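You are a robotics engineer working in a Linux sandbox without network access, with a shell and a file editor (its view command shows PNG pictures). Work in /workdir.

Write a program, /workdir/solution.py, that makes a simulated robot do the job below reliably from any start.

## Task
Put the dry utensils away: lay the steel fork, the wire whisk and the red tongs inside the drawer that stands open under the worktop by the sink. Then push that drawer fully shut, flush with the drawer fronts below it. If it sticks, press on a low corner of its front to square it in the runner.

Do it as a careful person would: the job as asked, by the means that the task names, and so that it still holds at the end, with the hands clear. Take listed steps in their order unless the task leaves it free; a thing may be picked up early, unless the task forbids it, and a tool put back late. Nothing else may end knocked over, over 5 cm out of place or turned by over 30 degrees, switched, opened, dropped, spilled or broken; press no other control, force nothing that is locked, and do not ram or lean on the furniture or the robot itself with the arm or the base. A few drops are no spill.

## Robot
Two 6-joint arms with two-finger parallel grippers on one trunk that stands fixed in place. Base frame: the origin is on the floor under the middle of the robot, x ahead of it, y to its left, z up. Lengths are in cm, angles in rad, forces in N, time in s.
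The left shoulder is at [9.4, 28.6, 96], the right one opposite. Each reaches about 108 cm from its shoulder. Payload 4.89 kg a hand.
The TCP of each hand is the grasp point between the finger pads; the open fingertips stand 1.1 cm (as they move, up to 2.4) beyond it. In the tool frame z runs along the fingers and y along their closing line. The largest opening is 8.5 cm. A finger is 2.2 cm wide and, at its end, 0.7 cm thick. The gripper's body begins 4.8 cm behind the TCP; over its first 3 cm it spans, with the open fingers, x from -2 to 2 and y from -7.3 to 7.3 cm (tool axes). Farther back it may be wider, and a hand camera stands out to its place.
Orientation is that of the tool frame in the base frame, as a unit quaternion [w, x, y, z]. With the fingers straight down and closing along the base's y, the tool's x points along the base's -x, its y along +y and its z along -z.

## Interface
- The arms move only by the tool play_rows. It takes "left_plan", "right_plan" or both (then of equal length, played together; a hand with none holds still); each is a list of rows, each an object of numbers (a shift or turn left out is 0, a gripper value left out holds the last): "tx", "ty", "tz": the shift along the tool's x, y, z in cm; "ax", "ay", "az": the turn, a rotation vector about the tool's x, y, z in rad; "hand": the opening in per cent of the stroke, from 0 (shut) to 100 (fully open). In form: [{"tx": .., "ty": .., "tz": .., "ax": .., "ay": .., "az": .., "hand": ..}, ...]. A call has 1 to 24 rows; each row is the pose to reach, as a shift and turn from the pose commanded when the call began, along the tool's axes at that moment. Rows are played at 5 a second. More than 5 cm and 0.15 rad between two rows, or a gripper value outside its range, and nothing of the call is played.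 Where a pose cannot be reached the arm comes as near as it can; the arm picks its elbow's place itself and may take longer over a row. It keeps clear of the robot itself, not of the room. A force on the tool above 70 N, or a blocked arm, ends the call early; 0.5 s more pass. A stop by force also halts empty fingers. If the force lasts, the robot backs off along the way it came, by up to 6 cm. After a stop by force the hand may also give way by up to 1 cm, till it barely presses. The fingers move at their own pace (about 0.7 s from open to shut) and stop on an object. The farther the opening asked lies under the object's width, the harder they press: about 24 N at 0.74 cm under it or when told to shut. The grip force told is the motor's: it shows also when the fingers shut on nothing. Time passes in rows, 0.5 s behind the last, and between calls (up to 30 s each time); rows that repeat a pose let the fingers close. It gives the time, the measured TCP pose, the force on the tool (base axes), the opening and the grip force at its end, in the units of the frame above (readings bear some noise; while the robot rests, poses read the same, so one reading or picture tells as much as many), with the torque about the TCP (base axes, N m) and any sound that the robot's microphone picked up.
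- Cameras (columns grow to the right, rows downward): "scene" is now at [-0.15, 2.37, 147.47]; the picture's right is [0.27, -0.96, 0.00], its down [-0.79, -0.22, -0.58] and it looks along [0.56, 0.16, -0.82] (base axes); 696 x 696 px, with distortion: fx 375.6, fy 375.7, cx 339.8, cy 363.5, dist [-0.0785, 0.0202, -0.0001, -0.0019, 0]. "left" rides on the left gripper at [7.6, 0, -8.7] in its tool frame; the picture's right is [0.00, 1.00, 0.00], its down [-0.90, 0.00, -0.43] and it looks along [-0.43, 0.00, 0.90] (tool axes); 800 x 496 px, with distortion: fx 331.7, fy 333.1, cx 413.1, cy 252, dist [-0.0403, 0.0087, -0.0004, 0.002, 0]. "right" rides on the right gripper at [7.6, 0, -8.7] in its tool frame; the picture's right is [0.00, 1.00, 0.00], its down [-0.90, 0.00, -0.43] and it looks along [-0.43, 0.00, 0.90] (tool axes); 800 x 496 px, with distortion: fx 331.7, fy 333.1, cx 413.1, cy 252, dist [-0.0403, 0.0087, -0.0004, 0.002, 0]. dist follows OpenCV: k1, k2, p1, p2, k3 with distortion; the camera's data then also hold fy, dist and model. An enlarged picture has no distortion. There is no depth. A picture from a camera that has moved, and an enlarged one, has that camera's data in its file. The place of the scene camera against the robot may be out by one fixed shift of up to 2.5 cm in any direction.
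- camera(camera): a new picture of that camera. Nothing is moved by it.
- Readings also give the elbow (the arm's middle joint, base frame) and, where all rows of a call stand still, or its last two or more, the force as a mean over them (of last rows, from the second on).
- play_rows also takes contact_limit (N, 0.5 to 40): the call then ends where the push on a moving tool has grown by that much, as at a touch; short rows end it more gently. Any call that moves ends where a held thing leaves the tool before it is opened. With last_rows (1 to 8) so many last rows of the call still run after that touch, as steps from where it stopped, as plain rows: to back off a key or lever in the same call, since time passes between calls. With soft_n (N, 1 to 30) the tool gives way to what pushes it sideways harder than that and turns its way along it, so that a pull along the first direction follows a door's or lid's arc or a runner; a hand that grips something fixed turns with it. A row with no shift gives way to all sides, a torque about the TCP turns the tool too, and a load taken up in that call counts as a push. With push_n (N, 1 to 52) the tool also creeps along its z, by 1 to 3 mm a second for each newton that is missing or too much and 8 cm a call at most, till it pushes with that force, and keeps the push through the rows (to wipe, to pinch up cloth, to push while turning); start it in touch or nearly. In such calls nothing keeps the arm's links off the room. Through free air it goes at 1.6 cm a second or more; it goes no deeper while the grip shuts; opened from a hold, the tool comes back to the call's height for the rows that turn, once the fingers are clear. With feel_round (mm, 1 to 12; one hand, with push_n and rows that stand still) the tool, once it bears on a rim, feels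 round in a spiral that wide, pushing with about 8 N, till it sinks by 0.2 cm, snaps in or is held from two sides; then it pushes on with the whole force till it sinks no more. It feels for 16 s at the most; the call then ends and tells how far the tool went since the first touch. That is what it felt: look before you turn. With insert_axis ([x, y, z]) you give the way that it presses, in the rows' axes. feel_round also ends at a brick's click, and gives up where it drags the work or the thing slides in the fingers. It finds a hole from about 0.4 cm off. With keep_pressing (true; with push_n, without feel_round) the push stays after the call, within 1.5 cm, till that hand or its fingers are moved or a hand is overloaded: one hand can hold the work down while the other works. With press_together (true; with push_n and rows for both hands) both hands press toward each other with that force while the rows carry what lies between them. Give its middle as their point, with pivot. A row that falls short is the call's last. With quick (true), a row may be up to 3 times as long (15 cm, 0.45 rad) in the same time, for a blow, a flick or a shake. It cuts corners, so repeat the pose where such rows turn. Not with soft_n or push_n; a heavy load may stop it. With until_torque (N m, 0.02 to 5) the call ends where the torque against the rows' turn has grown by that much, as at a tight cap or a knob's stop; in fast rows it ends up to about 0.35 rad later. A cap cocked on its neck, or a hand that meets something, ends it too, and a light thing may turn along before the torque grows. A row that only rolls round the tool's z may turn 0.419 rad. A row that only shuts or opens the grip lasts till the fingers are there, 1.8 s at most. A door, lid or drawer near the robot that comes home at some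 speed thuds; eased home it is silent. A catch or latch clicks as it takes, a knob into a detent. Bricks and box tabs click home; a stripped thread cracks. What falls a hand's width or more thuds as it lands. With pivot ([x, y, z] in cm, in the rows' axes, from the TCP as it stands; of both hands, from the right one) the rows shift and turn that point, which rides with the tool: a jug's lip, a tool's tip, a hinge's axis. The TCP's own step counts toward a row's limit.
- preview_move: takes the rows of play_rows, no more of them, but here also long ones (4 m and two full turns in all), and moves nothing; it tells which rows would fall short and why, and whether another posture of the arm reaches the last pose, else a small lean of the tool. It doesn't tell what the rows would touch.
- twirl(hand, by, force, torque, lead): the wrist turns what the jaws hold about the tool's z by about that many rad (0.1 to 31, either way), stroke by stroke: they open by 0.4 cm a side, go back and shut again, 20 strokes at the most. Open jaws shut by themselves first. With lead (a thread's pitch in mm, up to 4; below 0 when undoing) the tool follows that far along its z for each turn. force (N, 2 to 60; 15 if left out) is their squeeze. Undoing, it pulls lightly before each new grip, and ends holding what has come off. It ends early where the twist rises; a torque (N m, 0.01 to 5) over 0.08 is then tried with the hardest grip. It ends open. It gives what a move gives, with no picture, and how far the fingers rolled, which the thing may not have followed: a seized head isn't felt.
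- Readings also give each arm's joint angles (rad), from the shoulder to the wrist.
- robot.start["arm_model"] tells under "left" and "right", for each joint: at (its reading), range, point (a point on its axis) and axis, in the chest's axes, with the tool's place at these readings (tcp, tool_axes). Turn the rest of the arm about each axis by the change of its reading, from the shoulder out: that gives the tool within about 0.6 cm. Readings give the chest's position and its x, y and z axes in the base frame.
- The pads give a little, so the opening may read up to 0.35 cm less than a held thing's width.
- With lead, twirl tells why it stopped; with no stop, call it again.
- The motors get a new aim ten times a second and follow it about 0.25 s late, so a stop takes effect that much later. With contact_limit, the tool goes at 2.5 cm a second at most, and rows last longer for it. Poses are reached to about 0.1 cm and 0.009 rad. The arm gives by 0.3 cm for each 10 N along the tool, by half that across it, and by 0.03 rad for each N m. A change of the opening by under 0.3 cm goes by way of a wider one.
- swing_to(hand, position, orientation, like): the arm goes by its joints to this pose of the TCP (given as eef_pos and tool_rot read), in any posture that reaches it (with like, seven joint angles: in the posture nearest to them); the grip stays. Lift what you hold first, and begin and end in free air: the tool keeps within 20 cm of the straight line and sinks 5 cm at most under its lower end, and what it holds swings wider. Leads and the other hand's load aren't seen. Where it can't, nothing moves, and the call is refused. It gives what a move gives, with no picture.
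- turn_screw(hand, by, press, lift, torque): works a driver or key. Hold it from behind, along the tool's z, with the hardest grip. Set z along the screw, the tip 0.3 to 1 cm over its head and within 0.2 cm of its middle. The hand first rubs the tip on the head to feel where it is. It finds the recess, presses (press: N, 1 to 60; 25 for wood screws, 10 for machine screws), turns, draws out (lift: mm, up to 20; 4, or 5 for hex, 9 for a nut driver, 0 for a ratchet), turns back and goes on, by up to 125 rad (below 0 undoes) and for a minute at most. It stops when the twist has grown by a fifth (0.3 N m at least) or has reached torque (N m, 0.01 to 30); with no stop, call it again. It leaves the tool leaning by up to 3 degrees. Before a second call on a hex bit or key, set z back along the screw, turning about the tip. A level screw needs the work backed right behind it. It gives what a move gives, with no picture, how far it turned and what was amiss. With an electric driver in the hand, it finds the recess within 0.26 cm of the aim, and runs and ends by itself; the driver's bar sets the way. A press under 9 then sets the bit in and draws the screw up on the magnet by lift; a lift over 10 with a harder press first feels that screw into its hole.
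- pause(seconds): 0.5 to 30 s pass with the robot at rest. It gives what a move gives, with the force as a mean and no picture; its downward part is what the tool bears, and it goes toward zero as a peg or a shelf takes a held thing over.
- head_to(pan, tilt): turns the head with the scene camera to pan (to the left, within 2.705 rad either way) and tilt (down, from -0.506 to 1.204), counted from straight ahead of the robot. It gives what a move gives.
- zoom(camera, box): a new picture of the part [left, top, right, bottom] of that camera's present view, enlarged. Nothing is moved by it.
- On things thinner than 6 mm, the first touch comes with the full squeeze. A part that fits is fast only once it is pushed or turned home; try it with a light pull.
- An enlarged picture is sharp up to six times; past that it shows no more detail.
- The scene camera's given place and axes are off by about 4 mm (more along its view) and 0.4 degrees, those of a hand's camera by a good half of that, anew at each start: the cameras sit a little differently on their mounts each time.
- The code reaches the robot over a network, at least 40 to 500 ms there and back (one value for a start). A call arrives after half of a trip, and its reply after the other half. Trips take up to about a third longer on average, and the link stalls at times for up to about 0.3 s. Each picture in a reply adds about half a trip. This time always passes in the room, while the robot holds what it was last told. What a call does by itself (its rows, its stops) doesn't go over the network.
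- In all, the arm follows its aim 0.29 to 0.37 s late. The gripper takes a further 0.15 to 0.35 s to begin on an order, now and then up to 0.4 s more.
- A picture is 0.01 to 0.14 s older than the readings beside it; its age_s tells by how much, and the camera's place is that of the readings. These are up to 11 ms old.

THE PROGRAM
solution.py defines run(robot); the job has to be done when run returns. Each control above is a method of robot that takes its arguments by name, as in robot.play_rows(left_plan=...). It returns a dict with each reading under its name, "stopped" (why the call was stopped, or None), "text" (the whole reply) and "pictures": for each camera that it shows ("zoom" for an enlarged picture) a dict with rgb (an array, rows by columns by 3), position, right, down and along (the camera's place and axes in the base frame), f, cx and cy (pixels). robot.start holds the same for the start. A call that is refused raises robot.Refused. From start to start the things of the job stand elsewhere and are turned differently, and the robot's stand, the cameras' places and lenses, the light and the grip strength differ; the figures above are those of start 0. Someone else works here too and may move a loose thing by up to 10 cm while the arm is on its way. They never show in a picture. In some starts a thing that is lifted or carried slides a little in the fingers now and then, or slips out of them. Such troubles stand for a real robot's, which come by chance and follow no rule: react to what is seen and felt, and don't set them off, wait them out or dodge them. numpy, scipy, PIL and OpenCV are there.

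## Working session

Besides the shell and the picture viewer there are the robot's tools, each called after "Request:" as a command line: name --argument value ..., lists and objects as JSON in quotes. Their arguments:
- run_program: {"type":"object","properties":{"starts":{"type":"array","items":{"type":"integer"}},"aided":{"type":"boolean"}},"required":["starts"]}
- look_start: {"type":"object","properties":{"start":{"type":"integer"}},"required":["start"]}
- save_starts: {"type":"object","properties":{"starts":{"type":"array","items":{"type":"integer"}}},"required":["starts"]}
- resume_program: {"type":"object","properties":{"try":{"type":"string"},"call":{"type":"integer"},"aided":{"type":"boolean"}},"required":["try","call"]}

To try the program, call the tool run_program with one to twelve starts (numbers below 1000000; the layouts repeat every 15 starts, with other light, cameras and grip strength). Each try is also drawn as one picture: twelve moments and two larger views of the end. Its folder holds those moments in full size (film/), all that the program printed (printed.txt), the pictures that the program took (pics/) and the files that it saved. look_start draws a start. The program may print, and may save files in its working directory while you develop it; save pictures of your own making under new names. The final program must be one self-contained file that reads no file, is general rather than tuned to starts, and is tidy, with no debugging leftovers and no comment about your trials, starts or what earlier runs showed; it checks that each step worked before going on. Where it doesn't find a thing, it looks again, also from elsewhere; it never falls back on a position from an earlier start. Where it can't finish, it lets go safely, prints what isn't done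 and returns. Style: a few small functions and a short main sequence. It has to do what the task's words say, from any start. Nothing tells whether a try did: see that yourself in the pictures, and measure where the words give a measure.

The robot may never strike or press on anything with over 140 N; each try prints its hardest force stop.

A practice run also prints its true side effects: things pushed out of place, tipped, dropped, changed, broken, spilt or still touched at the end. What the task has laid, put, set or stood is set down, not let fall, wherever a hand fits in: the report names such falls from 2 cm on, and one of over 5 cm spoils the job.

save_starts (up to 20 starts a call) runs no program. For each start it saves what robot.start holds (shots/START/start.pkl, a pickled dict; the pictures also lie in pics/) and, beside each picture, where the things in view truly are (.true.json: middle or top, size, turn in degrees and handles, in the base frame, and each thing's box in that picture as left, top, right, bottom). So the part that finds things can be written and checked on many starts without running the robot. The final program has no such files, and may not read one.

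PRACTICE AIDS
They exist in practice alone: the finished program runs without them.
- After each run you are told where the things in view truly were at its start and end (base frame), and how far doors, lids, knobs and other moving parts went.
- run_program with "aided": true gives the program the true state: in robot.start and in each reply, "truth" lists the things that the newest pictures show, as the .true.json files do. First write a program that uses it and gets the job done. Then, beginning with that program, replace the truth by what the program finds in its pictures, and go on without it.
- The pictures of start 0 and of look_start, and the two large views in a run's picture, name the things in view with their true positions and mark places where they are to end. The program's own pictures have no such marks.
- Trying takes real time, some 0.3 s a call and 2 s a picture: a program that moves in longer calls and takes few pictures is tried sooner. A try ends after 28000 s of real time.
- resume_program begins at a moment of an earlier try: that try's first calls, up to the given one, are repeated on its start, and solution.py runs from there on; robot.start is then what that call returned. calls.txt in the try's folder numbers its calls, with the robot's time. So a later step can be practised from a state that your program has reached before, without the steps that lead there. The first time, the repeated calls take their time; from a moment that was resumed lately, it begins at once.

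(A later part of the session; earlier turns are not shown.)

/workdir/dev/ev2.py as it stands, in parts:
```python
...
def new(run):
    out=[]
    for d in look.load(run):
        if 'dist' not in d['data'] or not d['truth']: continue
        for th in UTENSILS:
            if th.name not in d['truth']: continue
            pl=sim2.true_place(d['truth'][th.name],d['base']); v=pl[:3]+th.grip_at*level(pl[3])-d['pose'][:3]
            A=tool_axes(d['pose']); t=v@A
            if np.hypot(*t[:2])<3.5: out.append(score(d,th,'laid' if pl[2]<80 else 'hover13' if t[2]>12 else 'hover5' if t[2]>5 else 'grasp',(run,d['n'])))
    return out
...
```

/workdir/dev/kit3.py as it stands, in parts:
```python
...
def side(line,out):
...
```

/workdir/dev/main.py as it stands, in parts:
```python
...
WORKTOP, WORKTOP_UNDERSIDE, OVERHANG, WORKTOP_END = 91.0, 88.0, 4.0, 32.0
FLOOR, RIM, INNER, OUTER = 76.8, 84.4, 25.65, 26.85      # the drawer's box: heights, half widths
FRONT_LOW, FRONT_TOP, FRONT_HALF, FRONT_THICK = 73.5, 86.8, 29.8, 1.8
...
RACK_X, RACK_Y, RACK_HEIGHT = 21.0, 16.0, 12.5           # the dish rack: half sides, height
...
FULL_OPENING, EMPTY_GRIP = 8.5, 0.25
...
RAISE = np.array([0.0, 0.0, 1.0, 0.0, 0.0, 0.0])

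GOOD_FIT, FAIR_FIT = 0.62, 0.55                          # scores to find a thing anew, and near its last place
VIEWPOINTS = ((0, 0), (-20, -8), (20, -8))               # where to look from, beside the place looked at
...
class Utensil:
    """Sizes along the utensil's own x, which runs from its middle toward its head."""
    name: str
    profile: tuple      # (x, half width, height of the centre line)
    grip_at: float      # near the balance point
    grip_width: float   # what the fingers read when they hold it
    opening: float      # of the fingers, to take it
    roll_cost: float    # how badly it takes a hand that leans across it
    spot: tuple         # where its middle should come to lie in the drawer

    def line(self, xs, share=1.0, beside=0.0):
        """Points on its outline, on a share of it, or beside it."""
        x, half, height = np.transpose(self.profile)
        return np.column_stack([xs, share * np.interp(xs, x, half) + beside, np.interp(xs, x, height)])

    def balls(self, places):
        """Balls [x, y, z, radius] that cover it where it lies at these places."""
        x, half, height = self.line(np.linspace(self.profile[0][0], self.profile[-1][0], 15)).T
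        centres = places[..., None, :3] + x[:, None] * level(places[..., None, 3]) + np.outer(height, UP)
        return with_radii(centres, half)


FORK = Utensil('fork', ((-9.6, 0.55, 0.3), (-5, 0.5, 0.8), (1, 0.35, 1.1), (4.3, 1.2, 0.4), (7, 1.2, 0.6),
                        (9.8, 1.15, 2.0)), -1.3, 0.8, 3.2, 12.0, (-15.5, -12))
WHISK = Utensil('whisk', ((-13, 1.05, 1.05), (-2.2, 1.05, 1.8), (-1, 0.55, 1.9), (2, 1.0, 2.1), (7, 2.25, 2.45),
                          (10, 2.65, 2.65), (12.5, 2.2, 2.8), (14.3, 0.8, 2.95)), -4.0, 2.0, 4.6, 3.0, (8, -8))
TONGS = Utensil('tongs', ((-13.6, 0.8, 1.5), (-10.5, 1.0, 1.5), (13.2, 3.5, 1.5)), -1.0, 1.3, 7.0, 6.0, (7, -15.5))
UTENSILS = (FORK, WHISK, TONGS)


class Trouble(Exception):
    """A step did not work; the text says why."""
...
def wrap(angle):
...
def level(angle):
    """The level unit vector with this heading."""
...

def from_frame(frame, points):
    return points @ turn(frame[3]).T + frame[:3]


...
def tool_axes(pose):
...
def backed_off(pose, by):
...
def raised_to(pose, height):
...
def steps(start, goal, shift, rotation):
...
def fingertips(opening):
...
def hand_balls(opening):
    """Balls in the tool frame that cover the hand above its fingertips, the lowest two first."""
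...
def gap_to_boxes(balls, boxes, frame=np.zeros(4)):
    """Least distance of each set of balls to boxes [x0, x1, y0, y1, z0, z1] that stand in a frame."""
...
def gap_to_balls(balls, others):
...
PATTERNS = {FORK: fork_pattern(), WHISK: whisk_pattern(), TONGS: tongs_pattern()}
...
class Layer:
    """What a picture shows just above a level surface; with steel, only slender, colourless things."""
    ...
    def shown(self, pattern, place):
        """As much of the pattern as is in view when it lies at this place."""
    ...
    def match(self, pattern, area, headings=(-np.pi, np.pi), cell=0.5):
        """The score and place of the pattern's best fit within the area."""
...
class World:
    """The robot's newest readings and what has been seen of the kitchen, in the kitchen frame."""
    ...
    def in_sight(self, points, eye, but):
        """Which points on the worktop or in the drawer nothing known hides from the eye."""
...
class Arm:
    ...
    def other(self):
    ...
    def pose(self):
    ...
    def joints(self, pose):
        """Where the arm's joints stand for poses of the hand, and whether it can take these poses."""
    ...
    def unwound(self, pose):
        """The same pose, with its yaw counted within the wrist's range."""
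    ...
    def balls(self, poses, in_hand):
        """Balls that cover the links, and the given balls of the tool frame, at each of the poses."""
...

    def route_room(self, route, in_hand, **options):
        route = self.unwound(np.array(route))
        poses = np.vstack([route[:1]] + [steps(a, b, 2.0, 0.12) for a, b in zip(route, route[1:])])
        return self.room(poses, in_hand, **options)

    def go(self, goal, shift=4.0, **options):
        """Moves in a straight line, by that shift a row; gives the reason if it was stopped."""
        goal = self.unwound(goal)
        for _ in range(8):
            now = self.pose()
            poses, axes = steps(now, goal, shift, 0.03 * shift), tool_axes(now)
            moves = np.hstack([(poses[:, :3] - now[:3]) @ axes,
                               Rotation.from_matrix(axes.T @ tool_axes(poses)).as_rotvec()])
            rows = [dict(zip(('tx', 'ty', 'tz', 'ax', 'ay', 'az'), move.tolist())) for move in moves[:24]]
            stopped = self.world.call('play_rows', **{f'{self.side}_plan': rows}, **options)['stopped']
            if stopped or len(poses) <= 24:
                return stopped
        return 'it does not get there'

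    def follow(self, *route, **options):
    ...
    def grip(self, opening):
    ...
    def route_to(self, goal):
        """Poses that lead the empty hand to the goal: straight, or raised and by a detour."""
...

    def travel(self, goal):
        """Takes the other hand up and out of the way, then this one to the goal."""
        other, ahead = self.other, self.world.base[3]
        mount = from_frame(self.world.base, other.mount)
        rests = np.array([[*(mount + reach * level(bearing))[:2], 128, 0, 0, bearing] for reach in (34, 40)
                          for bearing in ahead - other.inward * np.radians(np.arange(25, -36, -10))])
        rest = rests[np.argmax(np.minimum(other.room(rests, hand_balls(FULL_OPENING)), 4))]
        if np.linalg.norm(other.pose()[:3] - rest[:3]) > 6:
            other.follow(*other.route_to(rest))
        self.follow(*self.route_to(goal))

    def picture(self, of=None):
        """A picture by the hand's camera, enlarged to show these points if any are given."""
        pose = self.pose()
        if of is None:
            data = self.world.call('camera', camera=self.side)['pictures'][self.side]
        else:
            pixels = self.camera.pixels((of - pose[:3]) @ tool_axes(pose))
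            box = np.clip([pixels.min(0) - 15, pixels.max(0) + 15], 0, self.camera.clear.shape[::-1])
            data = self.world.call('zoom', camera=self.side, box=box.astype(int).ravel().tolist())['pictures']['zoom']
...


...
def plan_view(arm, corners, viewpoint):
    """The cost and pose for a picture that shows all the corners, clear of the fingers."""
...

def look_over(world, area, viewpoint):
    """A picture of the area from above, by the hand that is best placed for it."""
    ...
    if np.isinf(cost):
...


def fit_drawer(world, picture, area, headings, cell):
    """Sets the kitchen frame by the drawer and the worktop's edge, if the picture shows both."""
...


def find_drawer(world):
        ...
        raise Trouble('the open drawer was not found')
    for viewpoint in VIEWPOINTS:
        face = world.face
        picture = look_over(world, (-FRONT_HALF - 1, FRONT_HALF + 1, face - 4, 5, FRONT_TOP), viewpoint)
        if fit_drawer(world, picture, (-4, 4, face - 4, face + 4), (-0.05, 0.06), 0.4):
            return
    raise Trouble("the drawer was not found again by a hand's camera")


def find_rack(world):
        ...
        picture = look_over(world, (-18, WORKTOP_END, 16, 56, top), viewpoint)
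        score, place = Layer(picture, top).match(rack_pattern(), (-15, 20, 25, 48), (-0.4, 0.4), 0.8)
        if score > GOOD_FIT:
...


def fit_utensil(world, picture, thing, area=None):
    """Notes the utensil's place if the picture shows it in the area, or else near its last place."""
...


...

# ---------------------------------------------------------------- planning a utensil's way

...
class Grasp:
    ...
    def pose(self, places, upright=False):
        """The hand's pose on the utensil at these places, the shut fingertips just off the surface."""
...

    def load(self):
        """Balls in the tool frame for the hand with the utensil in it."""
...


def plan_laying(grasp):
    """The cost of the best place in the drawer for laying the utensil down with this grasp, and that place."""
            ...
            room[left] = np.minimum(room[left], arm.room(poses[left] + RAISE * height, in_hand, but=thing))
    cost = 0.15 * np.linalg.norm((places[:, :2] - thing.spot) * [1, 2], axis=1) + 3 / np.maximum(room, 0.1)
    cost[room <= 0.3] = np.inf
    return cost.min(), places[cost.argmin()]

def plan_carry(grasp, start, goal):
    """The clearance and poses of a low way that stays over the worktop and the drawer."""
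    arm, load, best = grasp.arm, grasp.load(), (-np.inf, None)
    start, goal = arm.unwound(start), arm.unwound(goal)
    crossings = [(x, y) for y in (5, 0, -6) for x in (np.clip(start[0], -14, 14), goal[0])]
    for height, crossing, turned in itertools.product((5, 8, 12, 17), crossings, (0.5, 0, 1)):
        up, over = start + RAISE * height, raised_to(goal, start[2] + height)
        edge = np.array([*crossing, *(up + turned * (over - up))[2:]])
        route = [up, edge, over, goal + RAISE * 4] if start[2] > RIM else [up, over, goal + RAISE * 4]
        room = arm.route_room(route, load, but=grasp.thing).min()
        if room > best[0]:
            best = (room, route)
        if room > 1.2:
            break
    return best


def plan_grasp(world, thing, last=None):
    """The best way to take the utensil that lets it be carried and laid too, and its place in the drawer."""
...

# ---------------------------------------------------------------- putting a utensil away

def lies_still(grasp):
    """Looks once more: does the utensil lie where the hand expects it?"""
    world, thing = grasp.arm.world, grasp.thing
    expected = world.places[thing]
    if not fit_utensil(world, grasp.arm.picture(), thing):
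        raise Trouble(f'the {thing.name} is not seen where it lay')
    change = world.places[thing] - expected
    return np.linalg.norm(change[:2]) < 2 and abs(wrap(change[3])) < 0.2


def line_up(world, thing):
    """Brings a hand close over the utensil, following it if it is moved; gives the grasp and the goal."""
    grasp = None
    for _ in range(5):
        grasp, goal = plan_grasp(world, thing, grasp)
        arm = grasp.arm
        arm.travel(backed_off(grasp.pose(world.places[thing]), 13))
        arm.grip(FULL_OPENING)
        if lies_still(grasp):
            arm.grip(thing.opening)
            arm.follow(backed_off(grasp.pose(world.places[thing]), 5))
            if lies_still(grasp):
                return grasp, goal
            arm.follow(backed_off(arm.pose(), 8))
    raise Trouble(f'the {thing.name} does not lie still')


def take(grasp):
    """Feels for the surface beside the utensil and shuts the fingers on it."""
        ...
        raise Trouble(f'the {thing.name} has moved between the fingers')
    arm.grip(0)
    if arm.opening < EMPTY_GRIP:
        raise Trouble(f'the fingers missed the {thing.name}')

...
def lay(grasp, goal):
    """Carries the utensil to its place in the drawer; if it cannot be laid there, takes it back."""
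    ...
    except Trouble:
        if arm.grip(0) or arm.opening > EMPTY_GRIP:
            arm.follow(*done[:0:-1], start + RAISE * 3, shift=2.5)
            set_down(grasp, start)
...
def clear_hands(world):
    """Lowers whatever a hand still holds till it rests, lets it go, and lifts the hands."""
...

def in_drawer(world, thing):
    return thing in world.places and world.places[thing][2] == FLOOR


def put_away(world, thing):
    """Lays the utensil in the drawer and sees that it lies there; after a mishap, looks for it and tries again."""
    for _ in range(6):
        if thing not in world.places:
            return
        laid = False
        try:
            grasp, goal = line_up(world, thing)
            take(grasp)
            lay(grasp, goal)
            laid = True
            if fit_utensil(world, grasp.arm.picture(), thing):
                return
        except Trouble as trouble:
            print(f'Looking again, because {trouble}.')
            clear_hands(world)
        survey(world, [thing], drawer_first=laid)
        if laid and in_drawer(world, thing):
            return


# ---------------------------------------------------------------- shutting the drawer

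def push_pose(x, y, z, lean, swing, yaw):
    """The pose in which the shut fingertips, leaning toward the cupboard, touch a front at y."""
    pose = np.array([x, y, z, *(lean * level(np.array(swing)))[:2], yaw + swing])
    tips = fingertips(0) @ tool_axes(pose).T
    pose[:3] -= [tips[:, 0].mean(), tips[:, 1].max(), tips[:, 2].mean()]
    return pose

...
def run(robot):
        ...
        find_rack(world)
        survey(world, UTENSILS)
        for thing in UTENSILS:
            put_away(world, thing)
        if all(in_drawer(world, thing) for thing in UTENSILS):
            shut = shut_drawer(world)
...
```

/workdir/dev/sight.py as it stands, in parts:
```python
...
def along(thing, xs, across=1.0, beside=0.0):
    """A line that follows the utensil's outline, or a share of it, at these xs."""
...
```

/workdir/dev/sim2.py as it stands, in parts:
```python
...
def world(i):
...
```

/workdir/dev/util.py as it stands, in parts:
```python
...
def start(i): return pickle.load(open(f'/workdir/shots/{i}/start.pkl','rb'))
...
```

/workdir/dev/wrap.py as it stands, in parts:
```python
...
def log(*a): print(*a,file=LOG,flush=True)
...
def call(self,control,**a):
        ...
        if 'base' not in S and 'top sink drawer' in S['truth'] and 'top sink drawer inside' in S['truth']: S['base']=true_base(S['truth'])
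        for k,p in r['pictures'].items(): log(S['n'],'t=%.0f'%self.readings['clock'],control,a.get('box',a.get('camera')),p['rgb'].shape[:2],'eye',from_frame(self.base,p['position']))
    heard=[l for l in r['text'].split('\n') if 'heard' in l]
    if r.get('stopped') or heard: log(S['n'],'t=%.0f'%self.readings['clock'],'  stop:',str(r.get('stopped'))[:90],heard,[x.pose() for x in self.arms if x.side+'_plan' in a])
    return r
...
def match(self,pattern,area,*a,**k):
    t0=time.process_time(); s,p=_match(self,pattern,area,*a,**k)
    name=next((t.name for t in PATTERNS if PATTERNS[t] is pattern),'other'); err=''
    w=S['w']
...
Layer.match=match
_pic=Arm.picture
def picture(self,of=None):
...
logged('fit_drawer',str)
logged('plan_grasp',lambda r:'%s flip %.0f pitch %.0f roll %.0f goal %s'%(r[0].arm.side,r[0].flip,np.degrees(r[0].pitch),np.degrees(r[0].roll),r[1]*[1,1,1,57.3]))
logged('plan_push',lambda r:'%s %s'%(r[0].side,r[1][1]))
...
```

```bash
cd /workdir; ls runs/012_start37; sed -n '88,104p' runs/012_start37/calls.txt | cut -c1-260; cd dev; cat > t8.py <<'E'
from sim2 import *
w=world(7); w.places[FORK]=np.array([-14.1,-12.6,76.8,.78]); w.places[WHISK]=np.array([8.1,-9.6,76.8,0]); w.places[TONGS]=np.array([-37.1,8.4,91,-.07])
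g,goal=plan_grasp(w,TONGS); print(g.arm.side,g.flip,g.pitch,g.roll,goal)
room,route=plan_carry(g,g.pose(w.places[TONGS]),g.pose(goal,upright=True)); print(room)
for p in route:
    j=g.arm.joints(p); print(p,{k:np.round(j[k],1) for k in ('span','elbow','forearm_end','wrist','yaw')},g.arm.room(p[None],g.load(),but=TONGS))
print(w.base, from_frame(w.base,g.arm.mount))
for a in w.arms: print(a.side,from_frame(w.base,a.mount))
E
python t8.py
```

```text
calls.txt
data.pkl
film
film.png
log.txt
pics
printed.txt
solution.py
88 159.9 s play_rows
89 160.0 s camera
90 163.3 s play_rows
91 164.6 s play_rows
92 167.3 s play_rows
93 172.9 s play_rows
94 175.0 s play_rows
95 175.9 s play_rows
96 181.4 s play_rows
97 183.4 s play_rows
98 186.1 s play_rows
99 187.0 s play_rows
100 189.5 s play_rows
101 190.4 s play_rows
102 192.2 s play_rows
103 193.5 s play_rows
104 197.9 s play_rows
left 0 0.20943951023931956 0.0 [  6.   -15.    76.8    3.14]
1.8138448651796466
[-37.82   8.45  98.79   0.01   0.21  -0.07] {'span': np.float64(56.0), 'elbow': array([-61.6, -31.1, 136.7]), 'forearm_end': array([-48.8,   3.4, 123.1]), 'wrist': array([-32.8,   8.1, 122.5]), 'yaw': np.float64(-0.1)} [3.]
[-14.     5.    98.79   0.01   0.21  -0.07] {'span': np.float64(68.7), 'elbow': array([-50.3, -24. , 130.9]), 'forearm_end': array([-25.5,   5.6, 123.7]), 'wrist': array([ -9. ,   4.6, 122.5]), 'yaw': np.float64(-0.1)} [3.]
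[  6.73 -15.    98.79  -0.    -0.21   3.14] {'span': np.float64(66.7), 'elbow': array([-45.6, -29.6, 131. ]), 'forearm_end': array([-13.8,  -9.1, 120.7]), 'wrist': array([  1.7, -15. , 122.5]), 'yaw': np.float64(3.2)} [2.97]
[  6.73 -15.    83.59  -0.    -0.21   3.14] {'span': np.float64(62.7), 'elbow': array([-41.4, -26.9, 126.9]), 'forearm_end': array([-13.8,  -9.1, 105.5]), 'wrist': array([  1.7, -15. , 107.3]), 'yaw': np.float64(3.2)} [1.81]
[-23.9  -48.6    0.     1.57] [-65.89 -42.6   95.99]
left [-65.89 -42.6   95.99]
right [ 18.11 -42.6   95.99]
```

View /workdir/runs/012_start37/film.png

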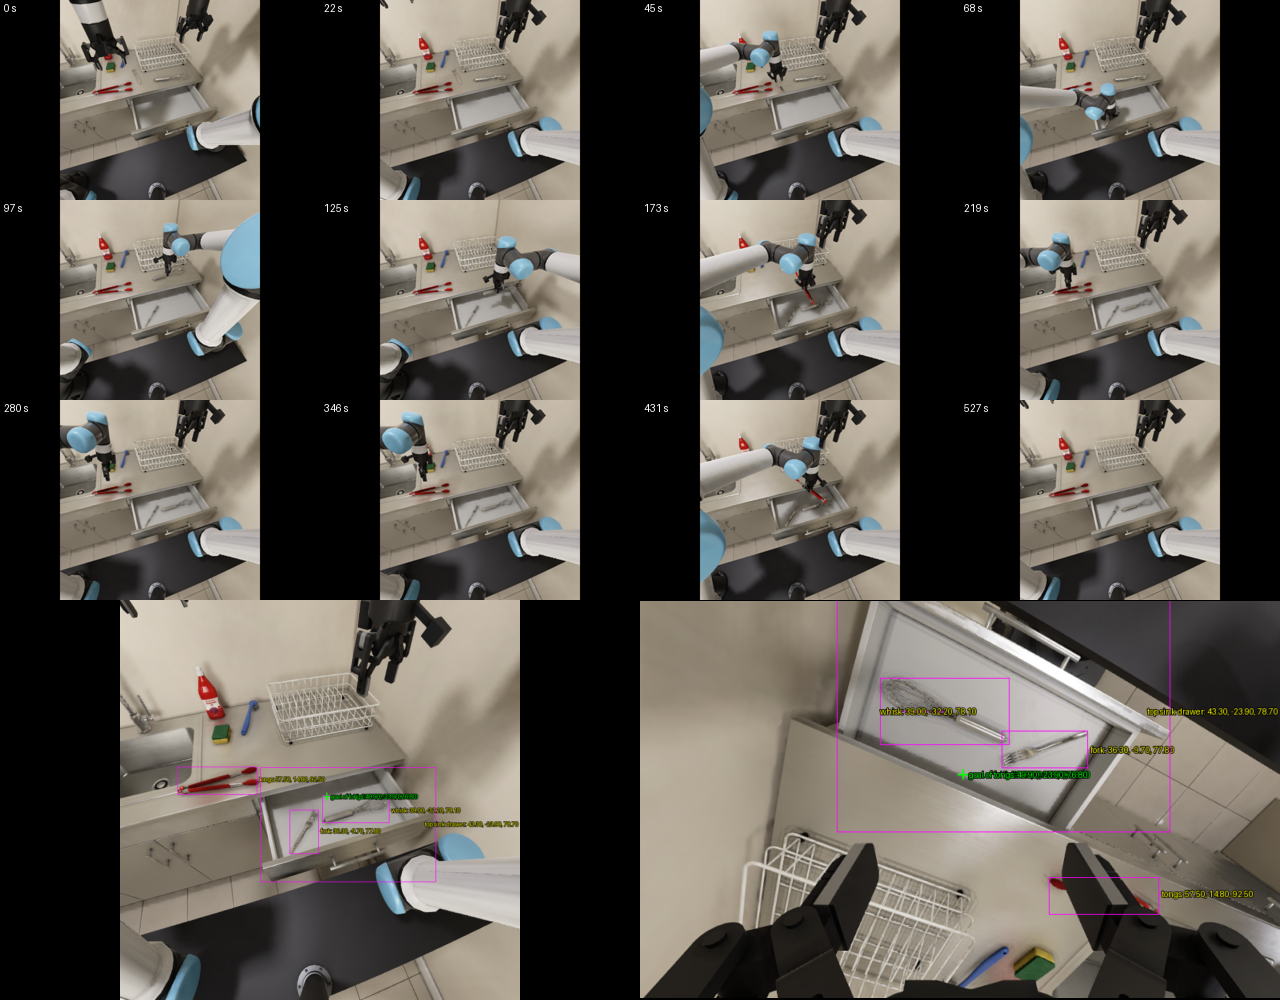

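```bash
cd /workdir; cp solution.py dev/sol_wrap.py; grep -n "find_drawer base" runs/012_start37/log.txt; cat > solution.py <<'E'
import sys; sys.path.insert(0,'/workdir/dev')
from main import *
import util
np.set_printoptions(suppress=True,precision=2,linewidth=200)
def run(robot):
    real=robot.start; s=dict(util.start(7)); s.update({k:v for k,v in real.items() if k!='pictures'})
    class R: pass
    r=R(); r.start=util.start(7); w=World(r); w.robot=robot; w.readings.update(real); w.base=np.array([-23.9,-48.6,0,np.pi/2])
    a=w.arms[0]
    print(a.pose(),w.arms[1].pose()); print(real['text'][:1500])
    print(a.go(np.array([6.73,-15,98.79,0,-.21,3.14]),shift=2.5)); print(a.pose()); print(w.readings['text'][:1200])
    print(r.start['arm_model']['left']['range'])
E
```

```text
10:6 < find_drawer base [-23.9 -48.5   0.   90. ] face -26.2 true [-23.9 -48.6   0.   90. ]
```

Request:
resume_program --try "012_start37" --call 93

```text
start 37: the program ran to its end; ended at 175 s after 1 calls; force stops 0; side effects: tongs is still touched; tongs/arm is still touched; picture: runs/013_start37/film.png
truly, at the start (base frame, cm): fork middle [67.2, -6.4, 92.1], turned 8.0 degrees; top sink drawer inside top [49.9, -23.9, 76.8], turned -90.0 degrees; whisk middle [55.5, -32.1, 93.7], turned -102.0 degrees; tongs middle [58.5, 12.2, 92.7], turned -93.0 degrees; top sink drawer middle [43.3, -23.9, 78.7], slid to 30.0 (shut 0.0, open 47.5)
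truly, at the end (base frame, cm): fork middle [36.3, -9.7, 77.8], turned -45.0 degrees; top sink drawer inside top [49.9, -23.9, 76.8], turned -90.0 degrees; whisk middle [39.0, -32.2, 78.1], turned -91.0 degrees; tongs middle [41.4, -23.3, 97.6], turned 26.0 degrees; top sink drawer middle [43.3, -23.9, 78.7], slid to 30.0 (shut 0.0, open 47.5)
truly, parts that move: top sink drawer slides from 0 (shut) to 475 (open) mm: 300 at the start, 300 to 300 on the way, 300 at the end; second sink drawer slides from 0 (shut) to 475 (open) mm: 0 at the start, 0 to 0 on the way, 0 at the end
[-2.79 -6.01 99.15  0.01 -0.02  1.67] [  3.91 -11.97 128.02   0.    -0.     2.  ]
clock: 172.9
left_eef_pos: [42.59, -21.11, 99.15]
left_tool_rot: [0.004, -0.051, 0.999, -0.01]
left_force: [0.8, 0.2, -0.5]
left_torque: [0.01, 0.05, -0.01]
left_grip_width: 1.26
left_gripper_force: 42.1
left_joint angles: [0.859, 0.569, 0.0, 1.225, 1.815, 1.564, 0.96]
left_elbow: [20.21, 23.92, 131.63]
right_eef_pos: [36.63, -27.81, 128.02]
right_tool_rot: [0.0, -0.214, 0.977, -0.002]
right_force: [-0.7, 0.0, 0.1]
right_torque: [0.01, 0.01, -0.01]
right_grip_width: 8.5
right_gripper_force: 0.1
right_joint angles: [0.028, -0.353, 0.0, 1.494, 1.143, 1.574, -0.403]
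right_elbow: [-8.75, -41.76, 135.95]
left joints allow a turn about the tool's z of: [4.014, -2.094]
chest position: [0.01, -0.01, 95.99]
chest axes: [[1.0, 0.0, 0.0], [0.0, 1.0, 0.0], [0.0, 0.0, 1.0]]
head pan, tilt: [-0.307, 0.967]
None
[ 0.16 -8.93 98.97  0.01 -0.08  2.14]
clock: 175.0
left_eef_pos: [39.67, -24.06, 98.97]
left_tool_rot: [-0.008, -0.28, 0.959, -0.041]
left_force: [0.5, 0.6, -1.3]
left_torque: [0.0, 0.04, -0.01]
left_grip_width: 1.26
left_gripper_force: 41.8
left_joint angles: [0.902, 0.572, 0.0, 1.239, 1.88, 1.525, 1.473]
left_elbow: [19.89, 23.36, 131.71]
left hand out of reach, approached as far as the arm can: row 7 (row 7: the arm would meet the other arm; short by 0.4 cm and 0.052 rad)
right_eef_pos: [36.62, -27.81, 128.02]
right_tool_rot: [0.0, -0.214, 0.977, -0.002]
right_force: [-0.1, 0.1, 0.2]
right_torque: [-0.02, 0.0, 0.02]
right_grip_width: 8.5
right_gripper_force: 0.0
right_joint angles: [0.028, -0.353, 0.0, 1.494, 1.143, 1.574, -0.401]
right_elbow: [-8.75, -41.76, 135.95]
left joints allow a turn about the tool's z of: [4.363, -1.571]
chest position: [0.01, -0.01, 95.99]
chest axes: [[1.0, 0.0, 0.0], [0.0, 1.0, 0.0], [0.0, 0.0, 1.0]]
head pan, tilt: [-0.307, 0.967]
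[[-2.96706, 2.96706], [-1.65806, 1.95477], [0.0, 0.0], [0.03491, 2.86234], [-1.15192, 4.76475], [-2.96706, 2.96706], [-3.05433, 3.05433]]
```

```bash
cd /workdir; cp dev/sol_wrap.py solution.py; cut -c1-175 runs/012_start33/log.txt | sed -n '/plan_grasp whisk/,/plan_grasp tongs/p' | sed 's/the force on the tool changed by as much as was asked; the/TOUCH/; s/(496, 800)//; s/(499, 800)//' | head -50; cd dev; python - <<'E'
s=open('main.py').read()
old=s[s.index("    def travel(self, goal):"):s.index("    def picture(self, of=None):")]
new='''    def make_way(self, poses):
        """Takes this hand up to where it is in the least way of the other, which is to go through the poses."""
        hand, now, base = hand_balls(FULL_OPENING), self.pose(), self.world.base
        bearings = base[3] + self.inward * np.radians(np.arange(-30, 61, 10))
        rests = np.array([[*(from_frame(base, self.mount) + reach * level(bearing))[:2], height, 0, 0, bearing]
                          for reach in (24, 32, 40) for height in (128, 144) for bearing in bearings])
        rests = rests[self.room(rests, hand) > 2]
        gap = np.min([gap_to_balls(self.balls(rests, hand), balls) for balls in self.other.balls(poses, hand)], 0)
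        distance = np.linalg.norm(rests[:, :3] - now[:3], axis=1)
        best = np.argmax(np.minimum(gap, 14) - 0.03 * distance)
        if distance[best] > 3:
            self.follow(*self.route_to(rests[best]))

    def travel(self, goal, *later):
        """Goes to the goal, after the other hand has made way for that and for the later poses."""
        self.other.make_way(self.along([self.pose(), goal, *later], 6.0))
        self.follow(*self.route_to(goal))

'''
s=s.replace(old,new)
old=s[s.index("    def route_room(self, route, in_hand, **options):"):s.index("    def go(self, goal")]
new='''    def along(self, route, shift):
        """Poses on the straight lines between those of the route."""
        route = self.unwound(np.array(route))
        return np.vstack([route[:1]] + [steps(a, b, shift, 0.06 * shift) for a, b in zip(route, route[1:])])

    def route_room(self, route, in_hand, **options):
        return self.room(self.along(route, 2.0), in_hand, **options)

'''
s=s.replace(old,new)
open('main.py','w').write(s)
E
```

```text
41 > plan_grasp whisk
41 < plan_grasp right flip 0 pitch 0 roll 0 goal [  8.  -10.   76.8   0. ]
44 t=88 camera right  eye [  2.2   4.5 115.1]
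    match other 0.74 [12.9  9.3 91. ] 21  0.5s
47 t=91 camera right  eye [  2.1   4.9 107.1]
    match other 0.83 [12.7  9.1 91. ] 20  0.3s
47 > take
49 t=95   stop: stopped in row 11 (right hand): TOUCH [] [array([ 8.9,  7.9, 93.2, -0. ,  0. ,  0.3])]
51 t=96 camera right  eye [  1.8   5.2 102.2]
    match other 0.91 [12.8  9.1 91. ] 20  0.3s
52 < take [8.52, 2.0]
52 > lay
57 t=113   stop: stopped in row 11 (right hand): TOUCH [] [array([  4.2, -10. ,  79.3,   0. ,   0. ,  -0. ])]
61 < lay 
62 t=118 camera right  eye [ -3.6 -10.1 107.3]
    match other 0.74 [ 8.5 -9.9 76.8] 0  0.4s
62 > plan_grasp tongs
```

```bash
cd /workdir/dev; python - <<'E'
s=open('main.py').read()
def swap(a,b,new):
    global s
    i=s.index(a); j=s.index(b,i); s=s[:i]+new+s[j:]
s=s.replace("GOOD_FIT, FAIR_FIT = 0.62, 0.55                          # scores to find a thing anew, and near its last place",
"SURE_FIT, GOOD_FIT, FAIR_FIT = 0.75, 0.62, 0.55          # scores: beyond doubt, found, found where expected")
swap("def look_over(","def fit_drawer(",'''def look_over(world, area, viewpoints=VIEWPOINTS):
    """Pictures of the area from one viewpoint after another, each by the hand that is best placed for it."""
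    corners = np.array([[x, y, area[4]] for x in area[:2] for y in area[2:4]], float)
    for viewpoint in viewpoints:
        cost, arm, pose = min((plan_view(arm, corners, viewpoint) for arm in world.arms), key=lambda view: view[0])
        if np.isfinite(cost):
            try:
                arm.travel(pose)
                arm.grip(FULL_OPENING)
                yield arm.picture(of=corners)
            except Trouble as trouble:
                print(f'Leaving out a view, because {trouble}.')


''')
swap("    for viewpoint in VIEWPOINTS:\n        face = world.face","    raise Trouble(\"the drawer was not found again",'''    face = world.face
    for picture in look_over(world, (-FRONT_HALF - 1, FRONT_HALF + 1, face - 4, 5, FRONT_TOP)):
        if fit_drawer(world, picture, (-4, 4, face - 4, face + 4), (-0.05, 0.06), 0.4):
            return
''')
swap("    for viewpoint in VIEWPOINTS:\n        picture = look_over(world, (-18, WORKTOP_END","        score, place = Layer(picture, top)",'''    for picture in look_over(world, (-18, WORKTOP_END, 16, 56, top)):
''')
swap("def fit_utensil(","# ---------------------------------------------------------------- planning",'''def layer_for(world, picture, thing, z):
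    return Layer(picture, z, thing is not TONGS, lambda points: world.in_sight(points, picture.eye, thing))


def find_again(world, picture, thing):
    """Notes the utensil's place, if the picture shows it near its last one."""
    x, y, z, heading = last = world.places[thing]
    layer = layer_for(world, picture, thing, z)
    score, place = layer.match(layer.shown(PATTERNS[thing], last), (x - 12, x + 12, y - 12, y + 12),
                               (heading - 0.8, heading + 0.8))
    if score > FAIR_FIT:
        world.places[thing] = place
    return score > FAIR_FIT


def survey(world, wanted, drawer_first=False, viewpoints=VIEWPOINTS):
    """Looks over the worktop and the drawer, from one viewpoint after another, till these utensils are seen."""
    drawer = (-INNER, INNER, world.face + 3, 3, FLOOR)
    worktop = [(-18, 30, -2, 26, WORKTOP), (-54, -4, -2, 38, WORKTOP), (-38, 14, -2, 30, WORKTOP)]
    best = {thing: GOOD_FIT for thing in reversed(wanted)}      # the larger ones first: they hide the others
    world.places = {thing: place for thing, place in world.places.items() if thing not in wanted}
    for viewpoint in viewpoints:
        for area in [drawer] + worktop if drawer_first else worktop + [drawer]:
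            for picture in look_over(world, area, [viewpoint]):
                for thing in reversed(UTENSILS):
                    if area is drawer and thing not in wanted and in_drawer(world, thing):
                        find_again(world, picture, thing)
                for thing in [thing for thing in best if best[thing] < SURE_FIT]:
                    score, place = layer_for(world, picture, thing, area[4]).match(PATTERNS[thing], area)
                    if score > best[thing]:
                        best[thing], world.places[thing] = score, place
            if min(best.values()) > SURE_FIT:
                return
        if min(best.values()) > GOOD_FIT:
            return


def in_drawer(world, thing):
    return thing in world.places and world.places[thing][2] == FLOOR


''')
s=s.replace('''def in_drawer(world, thing):
    return thing in world.places and world.places[thing][2] == FLOOR


def put_away''','def put_away')
s=s.replace("fit_utensil(world, grasp.arm.picture(), thing)","find_again(world, grasp.arm.picture(), thing)")
open('main.py','w').write(s)
E
sed -n '/planning a utensil/,/shutting the drawer/p' main.py | head -5; cut -c1-175 ../runs/012_start33/log.txt | sed -n '/plan_grasp fork/,/plan_grasp whisk/p' | sed 's/the force on the tool changed by as much as was asked; the/TOUCH/; s/(496, 800)//; s/(499, 800)//' | head -44
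```

```text
# ---------------------------------------------------------------- planning a utensil's way

@dataclass
class Grasp:
    arm: Arm
12 > plan_grasp fork
12 < plan_grasp right flip 3 pitch -12 roll 0 goal [-14.  -12.   76.8  45. ]
14 t=26 camera right  eye [-25.4  23.7 116.5]
    match other 1.04 [-24.1  23.6  91. ] 160  0.3s
17 t=29 camera right  eye [-26.7  24.2 108.7]
    match other 0.82 [-28.9  23.1  91. ] 165  0.3s
18 > plan_grasp fork
18 < plan_grasp right flip 3 pitch -12 roll 0 goal [-14.  -12.   76.8  45. ]
21 t=35 camera right  eye [-30.1  23.2 116.3]
    match other 1.01 [-29.7  23.2  91. ] 164  0.3s
24 t=39 camera right  eye [-32.5  23.8 108.9]
    match other 0.98 [-29.6  23.1  91. ] 163  0.2s
24 > take
26 t=43   stop: stopped in row 10 (right hand): TOUCH [] [array([-28.2,  22.6,  93.5,   0.1,   0.2,  -0.3])]
28 t=44 camera right  eye [-33.3  24.2 103.8]
    match other 0.91 [-29.3  23.   91. ] 164  0.2s
29 < take [8.52, 0.8]
29 > lay
36 t=73   stop: stopped in row 11 (right hand): TOUCH [] [array([-15.2, -13.2,  79.5,   0.1,  -0.1,   3.9])]
40 < lay 
41 t=79 camera right  eye [-11.   -9.4 108.6]
    match other 0.79 [-13.7 -12.5  76.8] 43  0.2s
41 > plan_grasp whisk
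```

```bash
cd /workdir/dev; export OMP_NUM_THREADS=1 OPENBLAS_NUM_THREADS=1; python - <<'E'
s=open('main.py').read()
def swap(a,b,new):
    global s
    i=s.index(a); j=s.index(b,i); s=s[:i]+new+s[j:]
s=s.replace("    grip_at: float      # near the balance point\n","    grips: tuple        # where it may be held, the balance point first\n")
swap("FORK = Utensil(","UTENSILS = ",'''FORK = Utensil('fork', ((-9.6, 0.55, 0.3), (-5, 0.5, 0.8), (1, 0.35, 1.1), (4.3, 1.2, 0.4), (7, 1.2, 0.6),
                        (9.8, 1.15, 2.0)), (-1.3, 0.7, -3.8), 0.8, 3.2, 12.0, (-15.5, -12))
WHISK = Utensil('whisk', ((-13, 1.05, 1.05), (-2.2, 1.05, 1.8), (-1, 0.55, 1.9), (2, 1.0, 2.1), (7, 2.25, 2.45),
                          (10, 2.65, 2.65), (12.5, 2.2, 2.8), (14.3, 0.8, 2.95)), (-4, -6), 2.0, 4.6, 3.0, (8, -8))
TONGS = Utensil('tongs', ((-13.6, 0.8, 1.5), (-10.5, 1.0, 1.5), (13.2, 3.5, 1.5)), (-1, -3, 1), 1.3, 7.0, 6.0,
                (7, -15.5))
''')
swap("@dataclass\nclass Grasp:","    def load(self):",'''@dataclass
class Grasp:
    arm: Arm
    thing: Utensil
    place: np.ndarray   # where the utensil lay when the grasp was planned
    grip: float         # where along it the fingers take hold
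    flip: float         # 0 or pi: the hand's yaw against the utensil's heading
    pitch: float        # the hand's lean along the utensil
    roll: float         # and across it

    def pose(self, places, upright=False):
        """The hand's pose on the utensil at these places, the shut fingertips just off the surface."""
        thing, heading = self.thing, places[..., 3]
        lean = (0 if upright else self.roll) * level(heading) + self.pitch * level(heading + np.pi / 2)
        pose = np.concatenate([places[..., :3] + self.grip * level(heading), lean[..., :2],
                               (heading + self.flip)[..., None]], -1)
        axes, height = tool_axes(pose), thing.line([self.grip])[0, 2]
        lift = 0.25 - (axes[..., 2, :] @ fingertips(thing.grip_width).T).min(-1)
        return backed_off(pose + RAISE * height, ((lift - height) / -axes[..., 2, 2])[..., None])

    def awkwardness(self, failed):
        """Counts a leaning hand, a hold off the balance point, and likeness to grasps that failed at this place."""
        thing = self.thing
        likeness = sum(0.7 * (self.arm is old.arm and self.flip == old.flip) + 0.7 * (self.grip == old.grip)
                       for old in failed if same_place(old.place, self.place))
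        return 3 * abs(self.pitch) + thing.roll_cost * abs(self.roll) + 0.6 * abs(self.grip - thing.grips[0]) + likeness

''')
s=s.replace('''def from_frame(frame, points):''','''def same_place(a, b):
    return np.linalg.norm(a[:3] - b[:3]) < 2 and abs(wrap(a[3] - b[3])) < 0.2


def from_frame(frame, points):''')
s=s.replace('''    cost = 0.15 * np.linalg.norm((places[:, :2] - thing.spot) * [1, 2], axis=1) + 3 / np.maximum(room, 0.1)
''','''    turning = abs(arm.unwound(poses)[:, 5] - arm.unwound(grasp.pose(grasp.place))[5])
    off_spot = np.linalg.norm((places[:, :2] - thing.spot) * [1, 2], axis=1)
    cost = 0.15 * off_spot + 0.15 * turning + 3 / np.maximum(room, 0.1)
''')
swap("def plan_grasp(","# ---------------------------------------------------------------- putting",'''def plan_grasp(world, thing, failed):
    """The best way to take the utensil that lets it be carried and laid too, and its place in the drawer."""
    place, best, layings = world.places[thing], (np.inf, None, None), {}
    grasps = [Grasp(*choice) for choice in itertools.product(
        world.arms, [thing], [place], thing.grips, (0, np.pi), np.radians([0, 12, -12, 25, -25, 40, -40]),
        np.radians([0, 8, -8, 16, -16, 25, -25, 35, -35]))]
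    for cost, grasp in sorted(((grasp.awkwardness(failed), grasp) for grasp in grasps), key=lambda pair: pair[0]):
        if cost + 1.5 > best[0]:
            break
        arm, pose = grasp.arm, grasp.pose(place)
        poses = np.array([backed_off(pose, by) for by in (0.3, 4, 9, 13)] + [pose + RAISE * 6])
        room = arm.room(poses, hand_balls(thing.opening), but=thing).min()
        if room < 0.2:
            continue
        key = (arm, grasp.grip, grasp.flip, grasp.pitch)
        if key not in layings:
            layings[key] = plan_laying(grasp)
        laying_cost, goal = layings[key]
        stretch, way = max(arm.joints(poses)['span'].max() - 78, 0), arm.unwound(pose) - arm.pose()
        cost += laying_cost + 0.5 / min(room, 1.2) + 0.3 * stretch + 0.01 * np.linalg.norm(way * [1, 1, 1, 0, 0, 10])
        if cost < best[0] and plan_carry(grasp, pose, grasp.pose(goal, upright=True))[0] > 0.6:
            best = (cost, grasp, goal)
    if best[1] is None:
        raise Trouble(f'no hand can take the {thing.name} from where it lies to the drawer')
    return best[1:]


''')
swap("def lies_still(","def take(",'''def lies_still(grasp):
    """Looks once more: does the utensil lie where the hand expects it?"""
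    world, thing = grasp.arm.world, grasp.thing
    expected = world.places[thing]
    if not find_again(world, grasp.arm.picture(), thing):
        raise Trouble(f'the {thing.name} is not seen where it lay')
    return same_place(expected, world.places[thing])


def line_up(grasp, goal):
    """Brings the hand close over the utensil; tells whether that stayed where it was meanwhile."""
    arm, thing = grasp.arm, grasp.thing
    pose = grasp.pose(grasp.place)
    arm.travel(backed_off(pose, 13), pose, *plan_carry(grasp, pose, grasp.pose(goal, upright=True))[1])
    arm.grip(FULL_OPENING)
    if not lies_still(grasp):
        return False
    arm.grip(thing.opening)
    arm.follow(backed_off(grasp.pose(arm.world.places[thing]), 5))
    if not lies_still(grasp):
        arm.follow(backed_off(arm.pose(), 8))
        return False
    return True


''')
s=s.replace('''        if arm.grip(0) or arm.opening > EMPTY_GRIP:
''','''        arm.grip(0)
        if arm.opening > EMPTY_GRIP:
''')
swap("def put_away(","# ---------------------------------------------------------------- shutting",'''def put_away(world, thing):
    """Lays the utensil in the drawer and sees that it lies there; after a mishap, looks for it and tries again."""
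    failed = []
    for attempt in range(10):
        if thing not in world.places:
            return
        laid = False
        try:
            grasp, goal = plan_grasp(world, thing, failed)
        except Trouble as trouble:
            return print(f'Leaving it, because {trouble}.')
        try:
            if not line_up(grasp, goal):
                continue
            take(grasp)
            lay(grasp, goal)
            laid = True
            if find_again(world, grasp.arm.picture(), thing):
                return
        except Trouble as trouble:
            print(f'Looking again, because {trouble}.')
            failed.append(grasp)
            clear_hands(world)
        survey(world, [thing], laid, np.roll(VIEWPOINTS, len(failed) // 3, 0))
        if laid and in_drawer(world, thing):
            return


''')
s=s.replace("for attempt in range(10):","for _ in range(10):")
swap("        survey(world, UTENSILS)\n","        if all(in_drawer",'''        for viewpoints in (VIEWPOINTS, VIEWPOINTS[::-1]):
            left = [thing for thing in UTENSILS if not in_drawer(world, thing)]
            if left:
                survey(world, left, viewpoints=viewpoints)
            for thing in left:
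                put_away(world, thing)
''')
open('main.py','w').write(s)
s=open('wrap.py').read()
s=s.replace("name=next((t.name for t in PATTERNS if PATTERNS[t] is pattern),'other'); err=''","name=getattr(self,'name','other'); err=''")
s=s.replace("_pic=Arm.picture","_lf=main.layer_for\ndef layer_for(w,p,t,z):\n    L=_lf(w,p,t,z); L.name=t.name; return L\nmain.layer_for=layer_for\n_pic=Arm.picture")
s=s.replace("'%s flip %.0f pitch","'%s at %.1f flip %.0f pitch").replace("r[0].arm.side,r[0].flip","r[0].arm.side,r[0].grip,r[0].flip")
s=s.replace("    heard=[l","    short=[l for l in r['text'].split('\\n') if 'out of reach' in l]\n    if short: log(S['n'],'SHORT',short[0][:200])\n    heard=[l")
s=s.replace("str(r.get('stopped'))[:90]","str(r.get('stopped')).replace('the force on the tool changed by as much as was asked','TOUCH').split(';')[0][11:80]")
s=s.replace("a.get('box',a.get('camera')),p['rgb'].shape[:2],","a.get('camera'),")
open('wrap.py','w').write(s)
E
sed -i 's/th.grip_at/th.grips[0]/' ev2.py
cat > t9.py <<'E'
from sim2 import *
from multiprocessing import Pool
def one(i):
    w=world(i); out='%2d '%i
    for th in UTENSILS:
        t=time.time()
        try:
            g,goal=plan_grasp(w,th,[]); p=g.pose(g.place); room,route=plan_carry(g,p,g.pose(goal,upright=True))
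            out+='| %s %4.1f f%.0f p%3.0f r%3.0f -> %s turn %4.0f h%2.0f %.1fs '%(g.arm.side[0],g.grip,g.flip,np.degrees(g.pitch),np.degrees(g.roll),(goal[[0,1,3]]*[1,1,57.3]).round().astype(int),np.degrees(route[-1][5]-route[0][5]),route[0][2]-p[2],time.time()-t)
            w.places[th]=goal
        except Trouble as e: out+='| NONE '
    return out
with Pool(2) as p: print('\n'.join(p.map(one,range(15))))
E
python t9.py
```

```text
 0 | l -1.3 f3 p  0 r  0 -> [-14 -12 135] turn  -36 h 8 1.5s | l -4.0 f3 p  0 r  0 -> [  8 -10 180] turn  -38 h 5 1.8s | l -1.0 f0 p  0 r  0 -> [  8 -15   0] turn  -12 h 5 3.0s 
 1 | l -1.3 f3 p  0 r  0 -> [-14 -12 135] turn  -40 h 5 0.8s | r -4.0 f3 p  0 r-25 -> [  8 -10 180] turn   -3 h 5 4.4s | r -1.0 f0 p  0 r -8 -> [  8 -15   0] turn -168 h 5 5.2s 
 2 | l -1.3 f0 p  0 r  0 -> [-14 -12  45] turn   42 h17 2.4s | r -4.0 f0 p  0 r 25 -> [  8 -10   0] turn   22 h 5 4.7s | l -1.0 f3 p 12 r  0 -> [  6 -15 180] turn    6 h 5 1.8s 
 3 | r -1.3 f3 p-12 r  0 -> [-14 -12 135] turn  -25 h 5 1.7s | r -4.0 f0 p  0 r  0 -> [  8 -10   0] turn  -19 h 5 1.0s | r -1.0 f0 p  0 r  0 -> [  8 -15 180] turn    0 h 5 3.6s 
 4 | l -1.3 f0 p  0 r  0 -> [-14 -12 315] turn  -37 h17 3.3s | l -4.0 f3 p  0 r  0 -> [  8 -10 180] turn   16 h 5 2.7s | l -1.0 f0 p  0 r  0 -> [  8 -15   0] turn -149 h 5 3.9s 
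 5 | r -1.3 f3 p-12 r  0 -> [-14 -12 135] turn  -40 h 5 4.2s | r -4.0 f3 p  0 r  0 -> [  8 -10   0] turn   11 h 5 2.2s | l -1.0 f0 p  0 r  0 -> [  8 -15 180] turn    8 h 5 3.7s 
 6 | l -1.3 f0 p 25 r  0 -> [-14 -12  45] turn -143 h 5 3.4s | r -4.0 f0 p  0 r  0 -> [  8 -10   0] turn  -15 h 5 1.3s | l -1.0 f3 p  0 r  0 -> [  6 -15 180] turn -156 h 5 3.0s 
 7 | l -1.3 f3 p-12 r  0 -> [-14 -12 135] turn   37 h 5 3.7s | r -4.0 f3 p  0 r  0 -> [  8 -10   0] turn   12 h 5 2.1s | l -1.0 f3 p 12 r  0 -> [  8 -15 180] turn -177 h 5 4.0s 
 8 | l -1.3 f3 p-12 r  0 -> [-14 -12 315] turn  -45 h 5 3.1s | r -4.0 f3 p  0 r 16 -> [  8 -10   0] turn    4 h 5 1.9s | l  1.0 f3 p  0 r  0 -> [ 10 -15 180] turn   -4 h 5 4.0s 
 9 | l -1.3 f3 p  0 r  0 -> [-14 -12 135] turn  -38 h 5 2.2s | r -4.0 f0 p  0 r  8 -> [  8 -10   0] turn   10 h 5 3.7s | l -1.0 f3 p 25 r  0 -> [  8 -15 180] turn  -24 h 5 4.0s 
10 | l -1.3 f3 p  0 r  0 -> [-14 -12 135] turn  -45 h 8 0.9s | r -4.0 f3 p  0 r-16 -> [  8 -10 180] turn   -4 h 5 2.6s | l -1.0 f0 p-12 r  0 -> [  8 -15   0] turn   -1 h 5 4.0s 
11 | l -1.3 f0 p  0 r  0 -> [-14 -12 315] turn  -34 h 8 1.3s | l -4.0 f0 p  0 r  0 -> [  8 -10   0] turn   21 h 5 2.7s | l  1.0 f3 p  0 r  0 -> [ 10 -15 180] turn -212 h 5 4.3s 
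12 | l -1.3 f0 p  0 r  0 -> [-14 -12 135] turn  -11 h 8 2.1s | r -4.0 f0 p  0 r  0 -> [  8 -10   0] turn  -18 h 5 1.9s | l -1.0 f3 p  0 r  0 -> [  8 -15 180] turn -178 h 5 4.5s 
13 | l -1.3 f0 p 25 r  0 -> [-14 -12 135] turn  -53 h 5 4.4s | r -4.0 f0 p 12 r -8 -> [  8 -10 180] turn    2 h 5 2.5s | r -1.0 f3 p  0 r  0 -> [  8 -15   0] turn  169 h 5 5.0s 
14 | l -1.3 f0 p  0 r  0 -> [-14 -12 315] turn  -38 h 8 1.0s | r -4.0 f0 p-12 r 25 -> [  8 -10   0] turn    3 h 5 3.5s | r  1.0 f0 p  0 r  8 -> [ 10 -15 180] turn  184 h 5 4.5s 
```

```bash
cd /workdir/dev; export OMP_NUM_THREADS=1 OPENBLAS_NUM_THREADS=1; python - <<'E'
s=open('main.py').read()
def swap(a,b,new):
    global s
    i=s.index(a); j=s.index(b,i); s=s[:i]+new+s[j:]
swap("def plan_carry(","def plan_grasp(",'''def plan_carry(grasp, start, goal):
    """The clearance and poses of a low way over the worktop and the drawer, turning early if there is room."""
    arm, load, ways = grasp.arm, grasp.load(), []
    start, goal = arm.unwound(start), arm.unwound(goal)
    crossings = [(x, y) for y in (5, 0, -6) for x in (np.clip(start[0], -14, 14), goal[0])]
    for height, crossing, turned in itertools.product((5, 8, 12, 17), crossings, (1, 0.5, 0)):
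        up, over = start + RAISE * height, raised_to(goal, start[2] + height)
        edge = np.array([*crossing, *(up + turned * (over - up))[2:]])
        route = [up, edge, over, goal + RAISE * 4] if start[2] > RIM else [up, over, goal + RAISE * 4]
        room = arm.route_room(route, load, but=grasp.thing).min()
        ways.append((min(room, 1.2) - 0.03 * height, room, route))
        if room > 1.2:
            break
    return max(ways, key=lambda way: way[0])[1:]


''')
open('main.py','w').write(s)
E
cat > t10.py <<'E'
from sim2 import *
from multiprocessing import Pool
GO={FORK:np.array([-14,-12,FLOOR,2.36]),WHISK:np.array([8,-10,FLOOR,0.])}
def one(a):
    i,k,seed=a; rng=np.random.default_rng(a); w=world(i); th=UTENSILS[k]
    for t in UTENSILS[:k]: w.places[t]=GO[t]
    p0=w.places[th]
    while 1:
        p=p0+np.array([*(rng.uniform(4,10)*level(np.array(rng.uniform(0,6.3))))[:2],0,rng.uniform(-.5,.5)]); b=th.balls(p)
        if p[1]<3 or b[:,0].max()>32 or b[:,1].min()<-3 or b[:,0].min()<-48: continue
        if gap_to_boxes(b,[[-RACK_X,RACK_X,-RACK_Y,RACK_Y,0,13]],w.rack)<.5: continue
        if any(gap_to_balls(b,o.balls(q))<.5 for o,q in w.places.items() if o is not th): continue
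        break
    w.places[th]=p
    try:
        g,goal=plan_grasp(w,th,[]); q=g.pose(p); room,route=plan_carry(g,q,g.pose(goal,upright=True))
        return i,th.name,p,'%s %4.1f p%3.0f r%3.0f h%2.0f'%(g.arm.side[0],g.grip,np.degrees(g.pitch),np.degrees(g.roll),route[0][2]-q[2]),abs(g.roll)>.3 or abs(g.pitch)>.5 or route[0][2]-q[2]>9
    except Trouble: return i,th.name,p,'NONE',True
with Pool(2) as p: R=p.map(one,[(i,k,s) for i in range(15) for k in range(3) for s in range(4)],chunksize=2)
for r in R:
    if r[4]: print(r[0],r[1],(r[2][[0,1,3]]*[1,1,57.3]).round(),r[3])
print(len(R),sum(r[3]=='NONE' for r in R))
E
time python t10.py
```

```text
1 whisk [   3.   18. -179.] r -4.0 p 12 r-35 h 5
1 whisk [   8.    9. -198.] r -4.0 p  0 r-25 h 5
2 fork [-26.  26.  21.] l -1.3 p  0 r  0 h17
2 whisk [ 18.   5. -33.] r -4.0 p  0 r 25 h 5
2 whisk [15. 12. -1.] r -4.0 p-12 r 25 h 5
2 whisk [ 14.  12. -22.] r -4.0 p  0 r 35 h 5
2 whisk [15. 15. -3.] r -4.0 p-12 r 35 h 5
2 tongs [-27.  20. 203.] l -1.0 p 25 r  0 h17
3 fork [-24.  27. 177.] r -1.3 p-12 r-16 h17
7 whisk [10. 16. -4.] r -4.0 p  0 r 25 h 5
7 whisk [ 11.  13. -26.] r -4.0 p  0 r 16 h17
9 whisk [16.  7.  0.] r -4.0 p  0 r 25 h 5
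10 fork [ -23.   31. -161.] l -1.3 p  0 r  0 h17
10 fork [ -26.   27. -166.] l -1.3 p  0 r  0 h17
10 whisk [   4.    9. -177.] r -4.0 p  0 r-25 h 5
10 tongs [-13.  15.  -9.] r -1.0 p  0 r 25 h 5
11 fork [-27.  27.   9.] l -1.3 p  0 r  0 h17
11 fork [-23.  26. -31.] l -1.3 p  0 r  0 h12
12 whisk [ -2.  16. -11.] r -4.0 p  0 r 25 h 5
13 fork [ -22.   29. -146.] l -1.3 p 25 r  0 h17
13 whisk [ 14.  16. 173.] r -4.0 p 12 r-25 h 5
13 whisk [ 15.  15. 174.] r -4.0 p 12 r-25 h 5
14 whisk [  5.   8. -27.] r -4.0 p  0 r 25 h 5
14 whisk [  6.  16. -11.] r -4.0 p  0 r 35 h 5
14 whisk [ 12.   6. -30.] r -4.0 p  0 r 25 h 5
14 whisk [11. 14. 17.] r -4.0 p-25 r 25 h12
180 0
real	4m9.037s
user	8m11.504s
sys	0m2.149s
```

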